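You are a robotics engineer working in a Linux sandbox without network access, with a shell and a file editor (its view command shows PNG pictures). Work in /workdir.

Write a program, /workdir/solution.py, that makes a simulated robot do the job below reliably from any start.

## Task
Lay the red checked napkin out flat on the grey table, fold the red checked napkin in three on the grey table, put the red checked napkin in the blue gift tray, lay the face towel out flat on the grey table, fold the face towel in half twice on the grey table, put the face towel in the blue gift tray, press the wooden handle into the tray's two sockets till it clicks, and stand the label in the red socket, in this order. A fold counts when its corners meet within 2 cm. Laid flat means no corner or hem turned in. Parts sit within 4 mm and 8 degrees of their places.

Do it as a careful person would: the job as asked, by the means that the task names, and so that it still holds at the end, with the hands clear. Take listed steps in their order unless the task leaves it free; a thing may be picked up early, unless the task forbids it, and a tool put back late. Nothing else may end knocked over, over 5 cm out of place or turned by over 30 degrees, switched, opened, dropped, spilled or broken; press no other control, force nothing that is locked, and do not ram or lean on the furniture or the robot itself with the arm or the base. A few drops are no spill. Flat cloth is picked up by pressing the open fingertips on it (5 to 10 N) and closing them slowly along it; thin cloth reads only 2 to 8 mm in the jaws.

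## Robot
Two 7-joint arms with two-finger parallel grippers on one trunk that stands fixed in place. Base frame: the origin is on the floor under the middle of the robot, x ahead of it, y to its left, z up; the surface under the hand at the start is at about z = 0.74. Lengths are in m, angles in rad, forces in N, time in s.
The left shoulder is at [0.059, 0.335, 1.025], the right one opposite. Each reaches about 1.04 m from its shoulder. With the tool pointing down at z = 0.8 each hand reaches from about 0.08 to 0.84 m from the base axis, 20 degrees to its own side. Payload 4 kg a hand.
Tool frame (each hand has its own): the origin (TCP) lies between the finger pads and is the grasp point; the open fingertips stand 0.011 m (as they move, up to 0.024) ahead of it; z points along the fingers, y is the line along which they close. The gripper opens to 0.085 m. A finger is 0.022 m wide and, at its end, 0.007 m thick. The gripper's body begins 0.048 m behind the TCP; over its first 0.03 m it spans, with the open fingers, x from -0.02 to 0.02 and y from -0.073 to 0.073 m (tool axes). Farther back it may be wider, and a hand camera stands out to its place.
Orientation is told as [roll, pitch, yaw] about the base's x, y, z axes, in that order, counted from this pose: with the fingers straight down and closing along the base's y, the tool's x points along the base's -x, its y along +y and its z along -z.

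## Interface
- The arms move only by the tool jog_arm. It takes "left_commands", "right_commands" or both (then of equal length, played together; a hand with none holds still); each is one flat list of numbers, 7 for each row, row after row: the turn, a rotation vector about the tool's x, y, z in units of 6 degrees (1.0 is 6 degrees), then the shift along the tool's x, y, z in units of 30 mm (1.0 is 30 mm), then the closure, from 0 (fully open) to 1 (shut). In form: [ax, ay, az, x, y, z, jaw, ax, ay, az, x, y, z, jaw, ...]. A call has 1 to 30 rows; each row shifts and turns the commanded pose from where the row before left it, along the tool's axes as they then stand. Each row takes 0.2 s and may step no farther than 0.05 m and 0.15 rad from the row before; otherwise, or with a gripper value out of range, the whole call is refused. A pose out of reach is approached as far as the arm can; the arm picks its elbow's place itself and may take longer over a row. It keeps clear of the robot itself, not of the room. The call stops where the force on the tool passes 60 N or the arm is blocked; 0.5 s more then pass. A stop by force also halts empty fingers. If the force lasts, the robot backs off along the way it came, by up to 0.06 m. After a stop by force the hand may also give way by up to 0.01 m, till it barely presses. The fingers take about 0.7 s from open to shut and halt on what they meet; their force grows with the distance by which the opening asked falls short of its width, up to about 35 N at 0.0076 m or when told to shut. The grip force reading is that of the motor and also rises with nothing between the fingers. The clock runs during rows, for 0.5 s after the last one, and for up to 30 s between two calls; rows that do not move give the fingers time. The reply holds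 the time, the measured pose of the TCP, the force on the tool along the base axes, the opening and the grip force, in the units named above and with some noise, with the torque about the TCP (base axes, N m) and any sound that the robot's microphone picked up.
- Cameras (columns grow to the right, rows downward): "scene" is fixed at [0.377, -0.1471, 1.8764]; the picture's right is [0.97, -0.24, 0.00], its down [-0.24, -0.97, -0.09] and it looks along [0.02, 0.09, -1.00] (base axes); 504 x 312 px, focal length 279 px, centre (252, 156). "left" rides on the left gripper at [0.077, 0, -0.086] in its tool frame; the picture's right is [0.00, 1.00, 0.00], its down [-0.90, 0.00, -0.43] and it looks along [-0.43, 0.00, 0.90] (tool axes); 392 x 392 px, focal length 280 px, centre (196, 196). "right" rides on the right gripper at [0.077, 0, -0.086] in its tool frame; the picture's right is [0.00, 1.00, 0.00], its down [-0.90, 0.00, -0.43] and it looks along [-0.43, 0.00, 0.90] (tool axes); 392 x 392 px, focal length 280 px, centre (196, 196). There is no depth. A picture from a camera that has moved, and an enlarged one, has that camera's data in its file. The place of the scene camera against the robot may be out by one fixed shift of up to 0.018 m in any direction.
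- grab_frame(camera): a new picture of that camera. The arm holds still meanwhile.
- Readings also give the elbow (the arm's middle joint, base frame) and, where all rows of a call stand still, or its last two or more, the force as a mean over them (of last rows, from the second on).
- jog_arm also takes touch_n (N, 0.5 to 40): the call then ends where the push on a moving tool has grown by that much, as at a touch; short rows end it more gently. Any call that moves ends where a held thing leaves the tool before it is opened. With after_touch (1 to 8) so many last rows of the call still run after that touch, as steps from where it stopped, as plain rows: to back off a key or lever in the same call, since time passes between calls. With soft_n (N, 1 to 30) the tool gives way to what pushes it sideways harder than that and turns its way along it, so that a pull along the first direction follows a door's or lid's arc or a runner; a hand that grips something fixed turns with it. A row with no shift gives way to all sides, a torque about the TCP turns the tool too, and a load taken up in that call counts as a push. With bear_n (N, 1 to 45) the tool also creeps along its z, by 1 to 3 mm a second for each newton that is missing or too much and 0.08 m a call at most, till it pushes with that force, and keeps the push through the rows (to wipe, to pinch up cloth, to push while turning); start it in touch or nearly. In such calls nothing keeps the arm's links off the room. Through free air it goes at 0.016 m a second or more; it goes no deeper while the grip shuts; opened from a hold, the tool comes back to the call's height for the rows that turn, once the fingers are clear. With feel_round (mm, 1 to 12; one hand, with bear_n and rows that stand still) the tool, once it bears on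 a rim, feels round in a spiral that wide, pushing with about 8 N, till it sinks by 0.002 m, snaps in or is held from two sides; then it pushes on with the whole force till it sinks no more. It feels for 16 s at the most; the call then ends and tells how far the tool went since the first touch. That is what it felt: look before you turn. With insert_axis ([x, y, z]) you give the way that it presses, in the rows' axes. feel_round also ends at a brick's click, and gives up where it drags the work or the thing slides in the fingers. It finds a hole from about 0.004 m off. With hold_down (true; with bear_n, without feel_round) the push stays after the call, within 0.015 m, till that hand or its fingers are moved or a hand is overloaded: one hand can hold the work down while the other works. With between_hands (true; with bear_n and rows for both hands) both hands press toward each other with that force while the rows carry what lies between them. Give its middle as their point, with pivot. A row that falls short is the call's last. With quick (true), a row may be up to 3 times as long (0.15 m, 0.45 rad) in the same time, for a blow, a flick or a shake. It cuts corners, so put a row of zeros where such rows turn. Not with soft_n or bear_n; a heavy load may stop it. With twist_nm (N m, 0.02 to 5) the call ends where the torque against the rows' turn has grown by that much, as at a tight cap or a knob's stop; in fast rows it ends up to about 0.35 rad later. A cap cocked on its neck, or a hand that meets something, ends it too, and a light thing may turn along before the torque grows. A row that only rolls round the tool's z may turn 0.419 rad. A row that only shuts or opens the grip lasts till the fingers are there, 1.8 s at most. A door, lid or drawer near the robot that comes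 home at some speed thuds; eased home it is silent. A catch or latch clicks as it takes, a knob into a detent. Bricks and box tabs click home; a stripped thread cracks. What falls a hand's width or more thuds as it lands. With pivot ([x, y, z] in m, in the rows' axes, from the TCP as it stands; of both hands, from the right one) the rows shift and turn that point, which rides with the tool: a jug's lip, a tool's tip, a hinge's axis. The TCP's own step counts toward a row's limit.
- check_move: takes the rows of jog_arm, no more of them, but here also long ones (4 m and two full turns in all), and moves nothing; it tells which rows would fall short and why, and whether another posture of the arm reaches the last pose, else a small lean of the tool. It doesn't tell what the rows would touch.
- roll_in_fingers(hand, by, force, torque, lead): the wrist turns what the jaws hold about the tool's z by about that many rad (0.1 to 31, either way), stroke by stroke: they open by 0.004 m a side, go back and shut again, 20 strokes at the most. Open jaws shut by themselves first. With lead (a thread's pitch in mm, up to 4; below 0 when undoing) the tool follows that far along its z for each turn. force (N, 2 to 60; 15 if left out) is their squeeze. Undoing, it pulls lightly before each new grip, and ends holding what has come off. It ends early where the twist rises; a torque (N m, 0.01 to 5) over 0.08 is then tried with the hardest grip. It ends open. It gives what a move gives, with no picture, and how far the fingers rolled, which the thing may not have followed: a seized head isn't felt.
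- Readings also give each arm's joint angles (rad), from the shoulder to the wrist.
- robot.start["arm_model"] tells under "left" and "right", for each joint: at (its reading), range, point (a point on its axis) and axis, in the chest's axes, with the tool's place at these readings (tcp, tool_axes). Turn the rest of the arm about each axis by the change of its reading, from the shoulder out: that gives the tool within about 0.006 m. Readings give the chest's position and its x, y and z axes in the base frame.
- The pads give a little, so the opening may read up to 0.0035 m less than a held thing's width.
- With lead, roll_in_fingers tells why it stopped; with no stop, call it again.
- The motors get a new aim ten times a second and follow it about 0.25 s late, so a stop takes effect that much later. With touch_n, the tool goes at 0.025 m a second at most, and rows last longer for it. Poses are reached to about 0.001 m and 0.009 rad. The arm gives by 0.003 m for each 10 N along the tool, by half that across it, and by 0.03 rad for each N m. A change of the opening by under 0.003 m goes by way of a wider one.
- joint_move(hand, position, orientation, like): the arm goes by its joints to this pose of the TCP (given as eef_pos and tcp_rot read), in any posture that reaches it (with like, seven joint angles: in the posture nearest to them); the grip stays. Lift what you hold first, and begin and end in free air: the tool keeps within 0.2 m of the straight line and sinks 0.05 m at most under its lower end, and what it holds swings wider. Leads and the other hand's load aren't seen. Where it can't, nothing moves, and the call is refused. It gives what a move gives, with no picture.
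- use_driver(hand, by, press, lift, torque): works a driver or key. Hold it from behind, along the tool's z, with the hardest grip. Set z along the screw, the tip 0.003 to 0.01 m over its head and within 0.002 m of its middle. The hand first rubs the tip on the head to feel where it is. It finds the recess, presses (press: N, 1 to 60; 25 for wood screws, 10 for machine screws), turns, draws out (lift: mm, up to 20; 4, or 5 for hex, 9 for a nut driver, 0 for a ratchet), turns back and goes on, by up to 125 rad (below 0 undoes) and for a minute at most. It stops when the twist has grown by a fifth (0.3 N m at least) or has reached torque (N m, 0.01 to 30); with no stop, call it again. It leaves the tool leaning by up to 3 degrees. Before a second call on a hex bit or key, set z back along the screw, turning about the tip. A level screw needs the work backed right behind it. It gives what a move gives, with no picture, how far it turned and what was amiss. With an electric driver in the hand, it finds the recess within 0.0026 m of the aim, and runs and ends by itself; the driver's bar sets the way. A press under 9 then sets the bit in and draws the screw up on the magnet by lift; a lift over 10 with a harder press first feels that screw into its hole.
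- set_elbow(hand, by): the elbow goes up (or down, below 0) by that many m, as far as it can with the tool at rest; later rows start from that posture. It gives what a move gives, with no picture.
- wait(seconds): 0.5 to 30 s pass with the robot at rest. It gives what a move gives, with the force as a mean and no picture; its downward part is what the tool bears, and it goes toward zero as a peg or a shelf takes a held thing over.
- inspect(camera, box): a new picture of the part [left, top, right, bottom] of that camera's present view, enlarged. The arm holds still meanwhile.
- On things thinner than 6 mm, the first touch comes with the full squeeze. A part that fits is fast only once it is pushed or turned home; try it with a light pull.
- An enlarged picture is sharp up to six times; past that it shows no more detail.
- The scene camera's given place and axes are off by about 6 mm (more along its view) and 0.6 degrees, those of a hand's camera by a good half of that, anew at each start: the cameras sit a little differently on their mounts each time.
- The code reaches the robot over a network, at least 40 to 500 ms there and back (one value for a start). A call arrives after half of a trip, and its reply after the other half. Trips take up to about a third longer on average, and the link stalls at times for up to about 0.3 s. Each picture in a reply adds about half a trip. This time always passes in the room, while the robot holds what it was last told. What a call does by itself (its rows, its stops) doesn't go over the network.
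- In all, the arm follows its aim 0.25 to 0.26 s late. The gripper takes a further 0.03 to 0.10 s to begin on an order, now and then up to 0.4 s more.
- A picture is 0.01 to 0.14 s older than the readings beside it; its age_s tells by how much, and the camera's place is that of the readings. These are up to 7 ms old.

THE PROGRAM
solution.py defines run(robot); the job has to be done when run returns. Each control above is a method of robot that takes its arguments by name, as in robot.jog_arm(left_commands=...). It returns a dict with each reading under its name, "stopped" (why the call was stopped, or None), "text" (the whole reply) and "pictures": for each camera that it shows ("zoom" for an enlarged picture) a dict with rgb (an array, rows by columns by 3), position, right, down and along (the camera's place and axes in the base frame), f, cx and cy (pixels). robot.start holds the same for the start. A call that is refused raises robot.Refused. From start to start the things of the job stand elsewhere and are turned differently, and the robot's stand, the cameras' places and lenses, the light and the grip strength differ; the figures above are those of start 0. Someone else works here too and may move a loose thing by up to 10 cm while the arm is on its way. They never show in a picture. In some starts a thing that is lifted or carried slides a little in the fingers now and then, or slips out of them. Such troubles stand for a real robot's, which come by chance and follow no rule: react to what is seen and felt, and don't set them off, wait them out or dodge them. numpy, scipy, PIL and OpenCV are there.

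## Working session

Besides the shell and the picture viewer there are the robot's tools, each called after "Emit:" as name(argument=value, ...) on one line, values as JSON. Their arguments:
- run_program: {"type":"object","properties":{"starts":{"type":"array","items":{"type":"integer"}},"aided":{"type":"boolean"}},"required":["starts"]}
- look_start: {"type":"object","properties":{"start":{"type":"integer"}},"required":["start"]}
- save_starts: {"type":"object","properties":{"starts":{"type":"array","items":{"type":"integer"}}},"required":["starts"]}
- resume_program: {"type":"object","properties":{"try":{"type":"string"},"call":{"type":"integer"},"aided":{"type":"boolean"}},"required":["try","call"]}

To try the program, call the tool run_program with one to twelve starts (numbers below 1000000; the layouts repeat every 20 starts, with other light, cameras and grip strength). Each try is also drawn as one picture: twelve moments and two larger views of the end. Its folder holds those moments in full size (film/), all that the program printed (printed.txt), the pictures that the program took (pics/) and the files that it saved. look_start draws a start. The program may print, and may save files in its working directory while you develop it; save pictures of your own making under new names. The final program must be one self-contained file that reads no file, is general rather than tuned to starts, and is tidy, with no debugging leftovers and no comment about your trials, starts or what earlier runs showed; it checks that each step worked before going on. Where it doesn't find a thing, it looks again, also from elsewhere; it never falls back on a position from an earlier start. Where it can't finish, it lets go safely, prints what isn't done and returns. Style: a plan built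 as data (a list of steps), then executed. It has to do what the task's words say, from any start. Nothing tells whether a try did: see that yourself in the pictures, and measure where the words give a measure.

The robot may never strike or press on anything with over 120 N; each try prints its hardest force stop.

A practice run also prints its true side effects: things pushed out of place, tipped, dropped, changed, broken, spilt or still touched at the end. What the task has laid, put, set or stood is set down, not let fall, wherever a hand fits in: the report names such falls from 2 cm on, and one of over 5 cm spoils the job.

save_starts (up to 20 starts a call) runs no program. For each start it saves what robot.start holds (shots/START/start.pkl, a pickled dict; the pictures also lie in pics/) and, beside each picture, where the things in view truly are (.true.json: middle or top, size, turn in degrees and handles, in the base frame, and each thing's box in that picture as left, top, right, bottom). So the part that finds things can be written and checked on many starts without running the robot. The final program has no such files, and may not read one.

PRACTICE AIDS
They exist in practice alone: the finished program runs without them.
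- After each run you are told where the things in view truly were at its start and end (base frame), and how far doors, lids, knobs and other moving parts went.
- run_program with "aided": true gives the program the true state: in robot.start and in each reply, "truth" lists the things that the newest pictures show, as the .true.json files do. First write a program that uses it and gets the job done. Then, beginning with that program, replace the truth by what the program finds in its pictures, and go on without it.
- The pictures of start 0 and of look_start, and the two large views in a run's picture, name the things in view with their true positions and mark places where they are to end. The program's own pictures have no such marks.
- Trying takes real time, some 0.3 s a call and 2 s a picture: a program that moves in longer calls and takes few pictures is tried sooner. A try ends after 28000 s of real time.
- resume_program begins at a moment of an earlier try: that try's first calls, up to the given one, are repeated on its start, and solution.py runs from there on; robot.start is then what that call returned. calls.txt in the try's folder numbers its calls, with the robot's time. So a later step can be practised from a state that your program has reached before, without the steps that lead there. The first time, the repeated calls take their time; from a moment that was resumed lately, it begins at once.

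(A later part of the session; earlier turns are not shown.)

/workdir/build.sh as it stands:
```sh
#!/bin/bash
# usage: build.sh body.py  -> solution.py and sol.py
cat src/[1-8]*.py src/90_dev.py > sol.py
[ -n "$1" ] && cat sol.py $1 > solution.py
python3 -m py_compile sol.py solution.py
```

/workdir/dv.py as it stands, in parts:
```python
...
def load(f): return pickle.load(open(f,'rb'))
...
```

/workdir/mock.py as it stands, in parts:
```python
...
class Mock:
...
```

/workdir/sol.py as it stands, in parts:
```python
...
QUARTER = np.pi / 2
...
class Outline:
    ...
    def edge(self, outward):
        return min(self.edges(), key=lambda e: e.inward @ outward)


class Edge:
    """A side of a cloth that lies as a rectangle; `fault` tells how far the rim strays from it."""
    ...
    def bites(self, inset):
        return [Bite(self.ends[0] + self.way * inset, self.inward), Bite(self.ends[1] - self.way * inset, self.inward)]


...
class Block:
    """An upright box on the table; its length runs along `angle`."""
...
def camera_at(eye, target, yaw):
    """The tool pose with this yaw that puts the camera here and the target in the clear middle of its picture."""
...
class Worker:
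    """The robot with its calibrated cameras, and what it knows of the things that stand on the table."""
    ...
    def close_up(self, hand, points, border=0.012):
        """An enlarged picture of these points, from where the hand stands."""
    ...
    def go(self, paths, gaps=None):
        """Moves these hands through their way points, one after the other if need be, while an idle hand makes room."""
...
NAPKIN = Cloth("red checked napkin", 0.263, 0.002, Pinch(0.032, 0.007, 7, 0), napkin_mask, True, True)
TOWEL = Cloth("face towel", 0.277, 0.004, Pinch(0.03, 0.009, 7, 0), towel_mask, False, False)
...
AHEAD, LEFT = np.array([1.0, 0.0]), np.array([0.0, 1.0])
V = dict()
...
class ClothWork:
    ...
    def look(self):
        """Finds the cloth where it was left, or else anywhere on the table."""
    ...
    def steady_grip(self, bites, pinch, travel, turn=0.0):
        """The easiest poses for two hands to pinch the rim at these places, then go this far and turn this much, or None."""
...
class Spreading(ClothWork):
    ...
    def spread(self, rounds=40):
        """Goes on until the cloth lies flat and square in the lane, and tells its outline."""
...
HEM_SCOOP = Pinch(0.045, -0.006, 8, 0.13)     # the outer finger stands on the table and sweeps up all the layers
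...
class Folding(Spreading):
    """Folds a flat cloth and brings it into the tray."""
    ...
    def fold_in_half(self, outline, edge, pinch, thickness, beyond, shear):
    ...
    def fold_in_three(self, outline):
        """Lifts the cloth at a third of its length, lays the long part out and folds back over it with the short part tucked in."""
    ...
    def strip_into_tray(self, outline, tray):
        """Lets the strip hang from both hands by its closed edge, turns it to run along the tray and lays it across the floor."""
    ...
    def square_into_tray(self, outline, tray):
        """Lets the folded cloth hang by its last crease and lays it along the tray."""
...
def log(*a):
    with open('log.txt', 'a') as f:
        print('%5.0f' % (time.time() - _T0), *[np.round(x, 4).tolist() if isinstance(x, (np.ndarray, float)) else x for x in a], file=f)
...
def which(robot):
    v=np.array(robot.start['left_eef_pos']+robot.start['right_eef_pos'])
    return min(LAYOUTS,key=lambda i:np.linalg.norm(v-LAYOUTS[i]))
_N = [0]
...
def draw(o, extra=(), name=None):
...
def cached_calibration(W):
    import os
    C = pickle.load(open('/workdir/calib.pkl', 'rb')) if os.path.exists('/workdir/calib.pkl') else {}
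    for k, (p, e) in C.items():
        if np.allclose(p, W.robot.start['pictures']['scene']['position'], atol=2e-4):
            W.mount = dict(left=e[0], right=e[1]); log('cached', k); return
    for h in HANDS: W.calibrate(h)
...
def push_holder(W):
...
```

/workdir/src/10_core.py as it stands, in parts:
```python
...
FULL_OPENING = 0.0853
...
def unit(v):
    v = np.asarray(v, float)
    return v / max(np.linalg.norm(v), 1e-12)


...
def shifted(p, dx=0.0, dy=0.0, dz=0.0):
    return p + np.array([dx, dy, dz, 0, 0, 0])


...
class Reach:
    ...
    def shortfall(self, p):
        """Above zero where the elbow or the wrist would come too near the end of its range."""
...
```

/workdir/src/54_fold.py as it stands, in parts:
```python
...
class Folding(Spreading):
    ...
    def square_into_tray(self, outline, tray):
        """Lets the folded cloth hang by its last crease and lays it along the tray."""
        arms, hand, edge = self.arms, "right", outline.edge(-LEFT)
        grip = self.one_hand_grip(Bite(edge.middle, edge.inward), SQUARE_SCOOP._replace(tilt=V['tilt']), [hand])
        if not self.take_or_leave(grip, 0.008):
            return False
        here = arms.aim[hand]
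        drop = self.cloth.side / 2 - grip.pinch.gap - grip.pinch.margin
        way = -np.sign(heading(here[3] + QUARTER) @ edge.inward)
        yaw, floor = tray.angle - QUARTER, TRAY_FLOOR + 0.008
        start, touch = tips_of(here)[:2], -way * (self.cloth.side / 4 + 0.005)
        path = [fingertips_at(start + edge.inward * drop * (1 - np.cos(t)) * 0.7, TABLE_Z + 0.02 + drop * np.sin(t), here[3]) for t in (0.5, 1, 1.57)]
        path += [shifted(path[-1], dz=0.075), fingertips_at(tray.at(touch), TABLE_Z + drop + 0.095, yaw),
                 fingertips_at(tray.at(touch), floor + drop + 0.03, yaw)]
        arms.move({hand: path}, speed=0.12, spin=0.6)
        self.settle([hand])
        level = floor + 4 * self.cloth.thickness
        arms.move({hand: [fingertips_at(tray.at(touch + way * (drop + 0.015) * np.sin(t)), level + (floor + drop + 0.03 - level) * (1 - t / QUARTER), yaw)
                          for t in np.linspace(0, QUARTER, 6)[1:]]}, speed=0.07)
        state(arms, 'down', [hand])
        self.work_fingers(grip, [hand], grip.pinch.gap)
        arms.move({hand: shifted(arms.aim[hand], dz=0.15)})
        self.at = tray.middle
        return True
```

View /workdir/runs/020_start0/film.png

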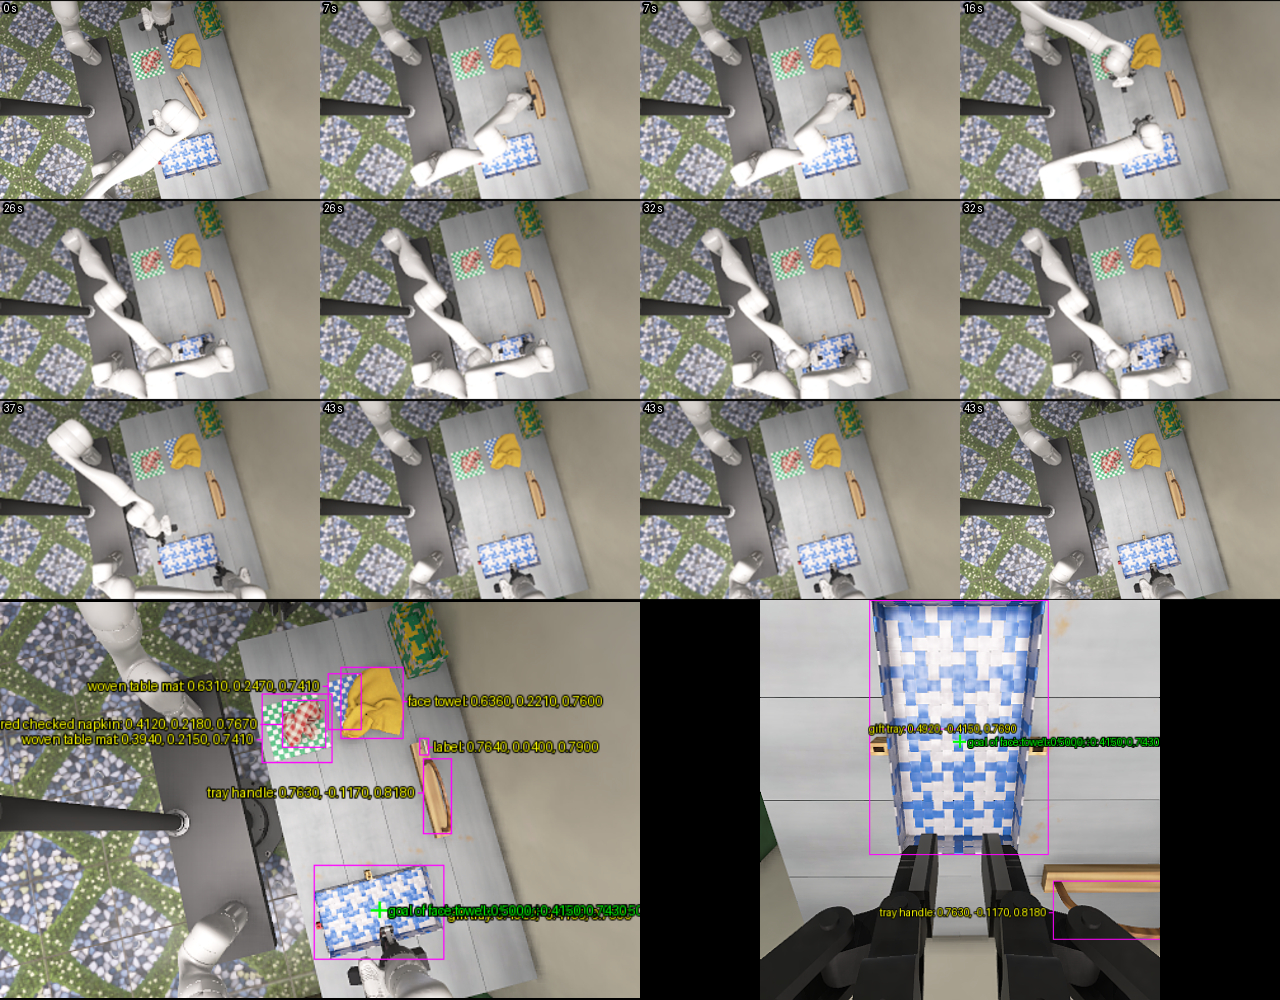

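```bash
cd /workdir && cat old/body_019.py; cat mock.py; cat summ.py; cat grid.py; cat dv.py
```

```text
def seen(F):
    o=F.look(); draw(o,[],'o'); return o
def peek(F,hands):
    for h in hands: F.worker.picture(h)
    true_corners(F,None,'#held')
@guarded
def run(robot):
    W=Worker(robot); A=W.arms; k=which(robot)
    cached_calibration(W); push_holder(W)
    tray=Block((0.5,-0.415),0,0.36,0.2,0.797); W.blocks['gift tray']=tray; W.blocks['sockets']=Block((0.5,-0.415),0,0.02,0.246,0.792)
    towel=k<4; F=Folding(W,TOWEL if towel else NAPKIN); F.at=np.array((0.62,0.22) if towel else (0.42,0.22)); c=F.cloth; F.lane=-0.11
    V['shake']=0 if towel else 1
    try: o=F.spread(8 if towel else 12)
    except StepFailed:
        o=seen(F)
        if o.area<0.92*c.side**2: return log('#gave up')
    if towel:
        F.fold_in_half(o,o.edge(AHEAD if o.middle[0]>0.52 else -AHEAD),c.pinch); o=seen(F)
        V['over']=0.004
        F.fold_in_half(o,o.edge(-LEFT),Pinch(0.045,-0.006,8,(0,0.13)[k%2]),0.0055); o=seen(F)
        e=o.edge(-LEFT); g=F.one_hand_grip(Bite(e.middle,e.inward),Pinch(0.05,-0.008,8,(0.13,0.25)[k//2]),['right'])
        ok=F.take(g,2,0.009); peek(F,['right']); F.square_into_tray(g,tray); seen(F)
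    else:
        if k%4>1: V['open']=0.016; V['sweep']=0.025
        F.fold_in_three(o,o.edge(AHEAD),k%2); o=seen(F)
        crease=-AHEAD if k%2 else AHEAD
        ends=lambda o:[Bite(e.middle,e.inward) for e in (o.edge(LEFT),o.edge(-LEFT))]
        tests=[('ends',Pinch(0.045,-0.006,8,0)),('long',Pinch(0.045,-0.006,8,0.08)),('ends',Pinch(0.047,-0.008,12,0.1)),('long',Pinch(0.04,0.007,12,0))]
        i=(k-4)//2
        for name,pinch in (tests[i:]+tests[:i])[:3]:
            if name=='ends':
                b=ends(o); ps=[F.pinch_poses(h,bb,nearest_turn(bearing(bb.inward)+QUARTER,(0 if h=='left' else -np.pi),np.pi),pinch) for h,bb in zip(HANDS,b)]
                if not all(ps): log('#nogrip',name); continue
                g=Grip(dict(left=ps[0][0],right=ps[1][0]),dict(zip(HANDS,b)),pinch)
            else: g=F.steady_grip(o.edge(crease).bites(0.03),pinch,np.zeros(2))
            if g is None: log('#nogrip',name); continue
            log('#'+name,tuple(pinch)); F.take(g,1); A.move({h:shifted(A.aim[h],dz=0.03) for h in HANDS},speed=0.06); peek(F,HANDS)
            if name=='ends' and min(A.opening(h) for h in HANDS)>0.0035:
                F.strip_into_tray(g,tray); seen(F); break
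            A.move({h:shifted(A.aim[h],*(-g.bites[h].inward*0.003),-0.04) for h in HANDS},speed=0.06); F.press_open(g,HANDS); A.move({h:shifted(A.aim[h],dz=0.12) for h in HANDS}); o=seen(F)
"""Dry run: replays kinematics only, with stored pictures, to catch coding errors."""
import sys,pickle,numpy as np,os,glob,runpy,json
from scipy.spatial.transform import Rotation as R
class Refused(Exception): pass
D=np.diag([-1.,1,-1])
class Mock:
    Refused=Refused
    def __init__(s,k,views):
        s.start=pickle.load(open(f'/workdir/shots/{k}/start.pkl','rb')); s.r={a:b for a,b in s.start.items() if a!='pictures'}
        T=json.load(open(glob.glob(f'/workdir/shots/{k}/pics/*scene.true.json')[0])); s.start['truth']=s.r['truth']=T
        s.views=views; s.n=0; s.k=0
    def rep(s,**k): return dict(s.r,stopped=None,text='',pictures={},**k)
    def jog_arm(s,**k):
        for h in ('left','right'):
            if h+'_commands' not in k: continue
            rows=np.reshape(k[h+'_commands'],(-1,7)); assert 0<len(rows)<=30
            p=np.array(s.r[h+'_eef_pos']); M=R.from_euler('xyz',s.r[h+'_tcp_rot']).as_matrix()@D; q=3 if k.get('quick') else 1
            for r in rows:
                assert np.linalg.norm(r[3:6])*.03<=.05*q and np.linalg.norm(r[:3])*.10472<=.15*q and 0<=r[6]<=1,(h,r)
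                p=p+M@r[3:6]*.03; M=M@R.from_rotvec(r[:3]*.10472).as_matrix()
            s.r[h+'_eef_pos']=p.tolist(); s.r[h+'_tcp_rot']=R.from_matrix(M@D).as_euler('xyz').tolist(); s.r[h+'_opening']=max(0.002,0.0853*(1-r[6]))
        return s.rep()
    def wait(s,**k): return s.rep()
    def grab_frame(s,camera):
        r=s.rep()
        if camera=='scene': r['pictures']={'scene':s.start['pictures']['scene']}; return r
        s.k+=1; r['pictures']={camera:s.pic()}; return r
    def pic(s):
        v=pickle.load(open(s.views[s.k%len(s.views)],'rb'))[0]
        return dict(rgb=v['rgb'],position=v['eye'],right=v['axes'][:,0],down=v['axes'][:,1],along=v['axes'][:,2],f=v['f'],cx=v['centre'][0]+.5,cy=v['centre'][1]+.5)
    def inspect(s,camera,box):
        r=s.rep(); r['pictures']={'zoom':s.pic()}; return r
views=[os.path.abspath(f) for f in sys.argv[2:]]
os.makedirs('/tmp/mock',exist_ok=True); os.chdir('/tmp/mock'); [os.remove(f) for f in glob.glob('*')]
runpy.run_path('/workdir/solution.py')['run'](Mock(int(sys.argv[1]),views))
import sys,re,glob
for d in sorted(glob.glob(f'runs/{sys.argv[1]}_start*'),key=lambda d:int(d.split('start')[1])):
    if sys.argv[2:] and d.split('start')[1] not in sys.argv[2:]: continue
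    out=[]
    for l in open(d+'/log.txt'):
        m=re.match(r'\s*\d+ (lifted|hang|down|probed) (l|r).*open ([0-9.]*)',l)
        if m:
            if m[1] in('lifted','probed') or float(m[3])<0.0007: out.append(m[1][0].replace('l','')+m[2]+'%.0f'%(float(m[3])*1e4))
        elif 'STOP' in l: out.append('SLIP' if 'held thing' in l else 'REACH' if 'out of reach' in l else 'STOP')
        elif ' area ' in l: out.append('A%.0f |'%(float(l.split()[2])*1e4))
        elif ' slid l' in l: out.append('slide')
        elif l[6:].startswith('fold'): out.append('FOLD')
        elif l[6:].startswith('probe '): out.append(l[12:].strip().replace(' ',''))
        elif l[6:].startswith('#'): out.append(l[6:].strip())
    print(d.split('start')[1],' '.join(out))
import glob,sys,numpy as np
from PIL import Image
from dv import sheet
ims=[];labs=[]; cols=int(sys.argv[2]); size=int(sys.argv[3])
for k in sys.argv[4:]:
    fs=sorted(glob.glob(f'runs/{sys.argv[1]}_start{k}/o_*.png'))[-cols:]
    for f in fs+[None]*(cols-len(fs)):
        W=Image.new('RGB',(390,390))
        if f: W.paste(Image.open(f),(0,0))
        ims.append(np.array(W)); labs.append(f'{k} '+f[-7:-4] if f else '')
sheet(ims,'tmp/m.png',cols,size,labs)
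import sys,glob,pickle,numpy as np,cv2
from PIL import Image, ImageDraw
def load(f): return pickle.load(open(f,'rb'))
def sheet(ims,out='tmp/m.png',cols=6,size=None,labels=None):
    ims=[Image.fromarray(np.asarray(i).astype(np.uint8)).convert('RGB') for i in ims]
    if size: ims=[im.resize((size,int(im.height*size/im.width)),Image.LANCZOS) for im in ims]
    w=max(i.width for i in ims);h=max(i.height for i in ims); cols=min(cols,len(ims))
    W=Image.new('RGB',(w*cols,h*((len(ims)+cols-1)//cols)))
    for k,im in enumerate(ims):
        W.paste(im,((k%cols)*w,(k//cols)*h))
        if labels:
            d=ImageDraw.Draw(W); d.rectangle([(k%cols)*w,(k//cols)*h,(k%cols)*w+6*len(labels[k])+4,(k//cols)*h+12],fill=(0,0,0)); d.text(((k%cols)*w+2,(k//cols)*h),labels[k],fill=(255,255,255))
    W.save(out)
def lab(f): return f.split('/')[-2].split('start')[-1]+'/'+f.split('/')[-1][:-4]
if __name__=='__main__':
    fs=sys.argv[3:]
    sheet([load(f)[0]['rgb'] if f.endswith('pkl') else np.array(Image.open(f).convert('RGB')) for f in fs],cols=int(sys.argv[1]),size=int(sys.argv[2]),labels=[lab(f.replace('/pics','')) for f in fs])
```

```bash
cd /workdir && cat > body.py <<'EOF'
def seen(F):
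    o=F.look(); draw(o,[],'o'); return o
def oblique(F,xy,outward,hand,yaw,tag,r=0.05,z=0.75,d=0.22,h=0.2):
    W=F.worker; t=np.r_[xy,z]
    W.go({hand:camera_at(t+np.r_[unit(outward)*d,h],t,yaw)},{hand:FULL_OPENING})
    W.close_up(hand,t,r); log('#'+tag,_N[0])
def napkin(W,F,tray,k):
    rng=np.random.default_rng(k); base=F.take_up_and_lay
    def rnd(o,lay):
        V['tipshake'],V['hemshake']=rng.integers(0,2,2); log('#sh%d%d'%(V['tipshake'],V['hemshake'])); return base(o,lay)
    F.take_up_and_lay=rnd
    o=F.spread()
    if not F.fold_in_three(o): return log('#nofold')
    o=seen(F); oblique(F,o.edge(LEFT).middle,LEFT,'left',0.5,'end',0.06)
    if not F.strip_into_tray(o,tray): return log('#nocarry')
    o=seen(F); oblique(F,o.edge(-AHEAD).middle,-AHEAD,'right',-1.57,'tray',0.06,d=0.1,h=0.25)
    return True
def towel(W,F,tray,k,beyond):
    o=F.spread()
    way=AHEAD if o.middle[0]>0.5 else -AHEAD; log('#way',way[0])
    if not F.fold_in_half(o,o.edge(way),TOWEL.pinch,0.0006,-0.002,0.0075): return log('#nofold1')
    o=seen(F); log('#b',beyond)
    if not F.fold_in_half(o,o.edge(-LEFT),HEM_SCOOP,0.0055,beyond,0): return log('#nofold2')
    o=seen(F); e=o.edge(LEFT); c=min(e.ends,key=lambda p:p@way)
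    oblique(F,c,LEFT-0.7*way,'left',0.5 if way[0]>0 else 2.6,'stack',0.04)
    if not F.square_into_tray(o,tray): return log('#nocarry')
    o=seen(F)
    for s in (1,-1): oblique(F,o.edge(s*AHEAD).middle,s*AHEAD,'right',-1.57,'tray',0.08,0.76,d=0.16,h=0.22)
    return True
@guarded
def run(robot):
    W=Worker(robot); A=W.arms; k=which(robot)
    cached_calibration(W); push_holder(W)
    tray=Block((0.5,-0.415),0,0.36,0.2,0.797); W.blocks['gift tray']=tray; W.blocks['sockets']=Block((0.5,-0.415),0,0.02,0.246,0.792)
    V.update(limit=470,meet=(-0.002,0.003)[k%2],sweep=0.025,traysweep=0.025,tilt=0.25,tipshake=0,hemshake=0)
    if k>=4:
        F=Folding(W,NAPKIN); F.at=np.array((0.42,0.22)); F.lane=-0.11
        try:
            if not napkin(W,F,tray,k): return
        except StepFailed as e: return log('#'+str(e))
    V['limit']=560
    F=Folding(W,TOWEL); F.at=np.array((0.62,0.22)); F.lane=-0.11
    for i in range(4 if k<4 else 1):
        if A.reading['time']>500: break
        try: towel(W,F,tray,k,(-0.008,-0.004)[(k+i)%2])
        except StepFailed as e: return log('#'+str(e))
EOF
./build.sh body.py && python3 mock.py 0 runs/017_start0/v006.pkl && tail -5 /tmp/mock/log.txt | cut -c1-200; python3 mock.py 11 runs/017_start11/v018.pkl && tail -8 /tmp/mock/log.txt | cut -c1-200
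```

```text
   20 hang left t 0.0 p [0.49, 0.011, 1.101, 1.571, 0.0, -0.0] err [0.1, -0.0, 0.3, -0.0, 0.0, -0.0] F [0.5, -0.2, 0.9] open 0.002 q [-0.1, 0.3, -0.5, 1.4, 0.1, 1.4, 2.8]  
   20 hang right t 0.0 p [0.49, -0.231, 1.101, -1.571, -0.0, 0.0] err [0.0, 0.1, 0.3, -0.0, -0.0, 0.0] F [0.2, 0.4, 0.9] open 0.002 q [0.0, 0.3, -0.6, 1.4, 0.2, 1.5, 2.6]  
   20 down left t 0.0 p [0.36, 0.011, 0.773, 1.571, -0.0, 0.0] err [0.1, -0.0, 0.3, -0.0, -0.0, 0.0] F [0.5, -0.2, 0.9] open 0.002 q [-0.1, 0.3, -0.5, 1.4, 0.1, 1.4, 2.8]  
   20 down right t 0.0 p [0.36, -0.231, 0.773, -1.571, -0.0, 0.0] err [0.0, 0.1, 0.3, -0.0, -0.0, 0.0] F [0.2, 0.4, 0.9] open 0.002 q [0.0, 0.3, -0.6, 1.4, 0.2, 1.5, 2.6]  
   20 #the face towel does not come to lie flat
   27 shut right t 0.0 p [0.363, -0.239, 0.763, -1.512, 0.15, 0.0] err [-0.1, -0.1, -0.2, 0.0, 0.0, 0.0] F [-0.7, -0.7, -0.7] open 0.002 q [-0.6, 0.6, -1.3, 1.5, 0.6, 1.5, 2.4]  
   27 lifted left t 0.0 p [0.353, -0.005, 0.774, 1.629, -0.0, -0.0] err [-0.0, -0.1, -0.3, 0.0, 0.0, 0.0] F [-0.1, -0.7, -1.0] open 0.002 q [-0.1, 0.4, -0.6, 1.4, 0.2, 1.4, 2.7]  
   27 lifted right t 0.0 p [0.366, -0.239, 0.775, -1.512, 0.15, 0.0] err [-0.1, -0.1, -0.2, 0.0, 0.0, -0.0] F [-0.7, -0.7, -0.7] open 0.002 q [-0.6, 0.6, -1.3, 1.5, 0.6, 1.5, 2.4]  
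   27 hang left t 0.0 p [0.49, 0.005, 1.087, 1.571, 0.0, 0.0] err [-0.0, -0.1, -0.3, -0.0, 0.0, 0.0] F [-0.1, -0.7, -1.0] open 0.002 q [-0.1, 0.4, -0.6, 1.4, 0.2, 1.4, 2.7]  
   27 hang right t 0.0 p [0.49, -0.225, 1.087, -1.571, -0.0, 0.0] err [-0.1, -0.1, -0.2, -0.0, -0.0, 0.0] F [-0.7, -0.7, -0.7] open 0.002 q [-0.6, 0.6, -1.3, 1.5, 0.6, 1.5, 2.4]  
   27 down left t 0.0 p [0.36, 0.005, 0.771, 1.571, -0.0, 0.0] err [-0.0, -0.1, -0.3, -0.0, -0.0, 0.0] F [-0.1, -0.7, -1.0] open 0.002 q [-0.1, 0.4, -0.6, 1.4, 0.2, 1.4, 2.7]  
   27 down right t 0.0 p [0.36, -0.225, 0.771, -1.571, -0.0, 0.0] err [-0.1, -0.1, -0.2, -0.0, -0.0, 0.0] F [-0.7, -0.7, -0.7] open 0.002 q [-0.6, 0.6, -1.3, 1.5, 0.6, 1.5, 2.4]  
   27 #the red checked napkin does not come to lie flat
```

```bash
cd /workdir && python3 - <<'EOF'
s=open('mock.py').read()
s=s.replace("runpy.run_path('/workdir/solution.py')['run'](Mock(int(sys.argv[1]),views))","""G={'__name__':'sol'}; exec(compile(open('/workdir/solution.py').read(),'solution.py','exec'),G)
if os.environ.get('FLAT'): G['Spreading'].is_flat=G['Spreading'].is_in_lane=lambda s,o:True
G['run'](Mock(int(sys.argv[1]),views))""").replace("max(0.002,0.0853","max(0.009,0.0853")
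open('mock.py','w').write(s)
EOF
FLAT=1 python3 mock.py 0 runs/017_start0/v006.pkl && grep -c . /tmp/mock/log.txt; grep '#' /tmp/mock/log.txt | head -12| cut -c1-200; FLAT=1 python3 mock.py 11 runs/017_start11/v018.pkl && grep -A12 -E '#|Trace' /tmp/mock/log.txt | grep -vE 'left|right' | cut -c1-200
```

```text
70
    1 #way -1.0
    2 #b -0.008
    2 #nofold2
    2 #way -1.0
    3 #b -0.004
    3 #nofold2
    3 #way -1.0
    4 #b -0.008
    4 #nofold2
    4 #way -1.0
    5 #b -0.004
    5 #nofold2
    1 # hems [-0.0377, -0.0389]
    2 area 0.0659 len [0.2618, 0.2583, 0.2522, 0.2525] fault [0.0034, 0.0078, 0.0078, 0.0034] mid [0.443, -0.1167] True
    2 true (65 -250 z50) (-251 59 z4) (-150 56 z5) (-126 127 z19) [[0.495, 0.263, 0.79], [0.358, 0.264, 0.744], [0.36, 0.163, 0.745], [0.432, 0.142, 0.759]] top 0.812
    2 #end 8
    2 fold (0.045, -0.006, 8, 0.08) [[0.33, -0.01, 0.76, 1.62, 0.0, -0.08], [0.34, -0.23, 0.76, -4.67, 0.15, -0.08]]
    2 pinch (0.045, -0.006, 8, 0.08) 0
--
    3 #tray 12
    4 #the face towel is nowhere to be seen
```

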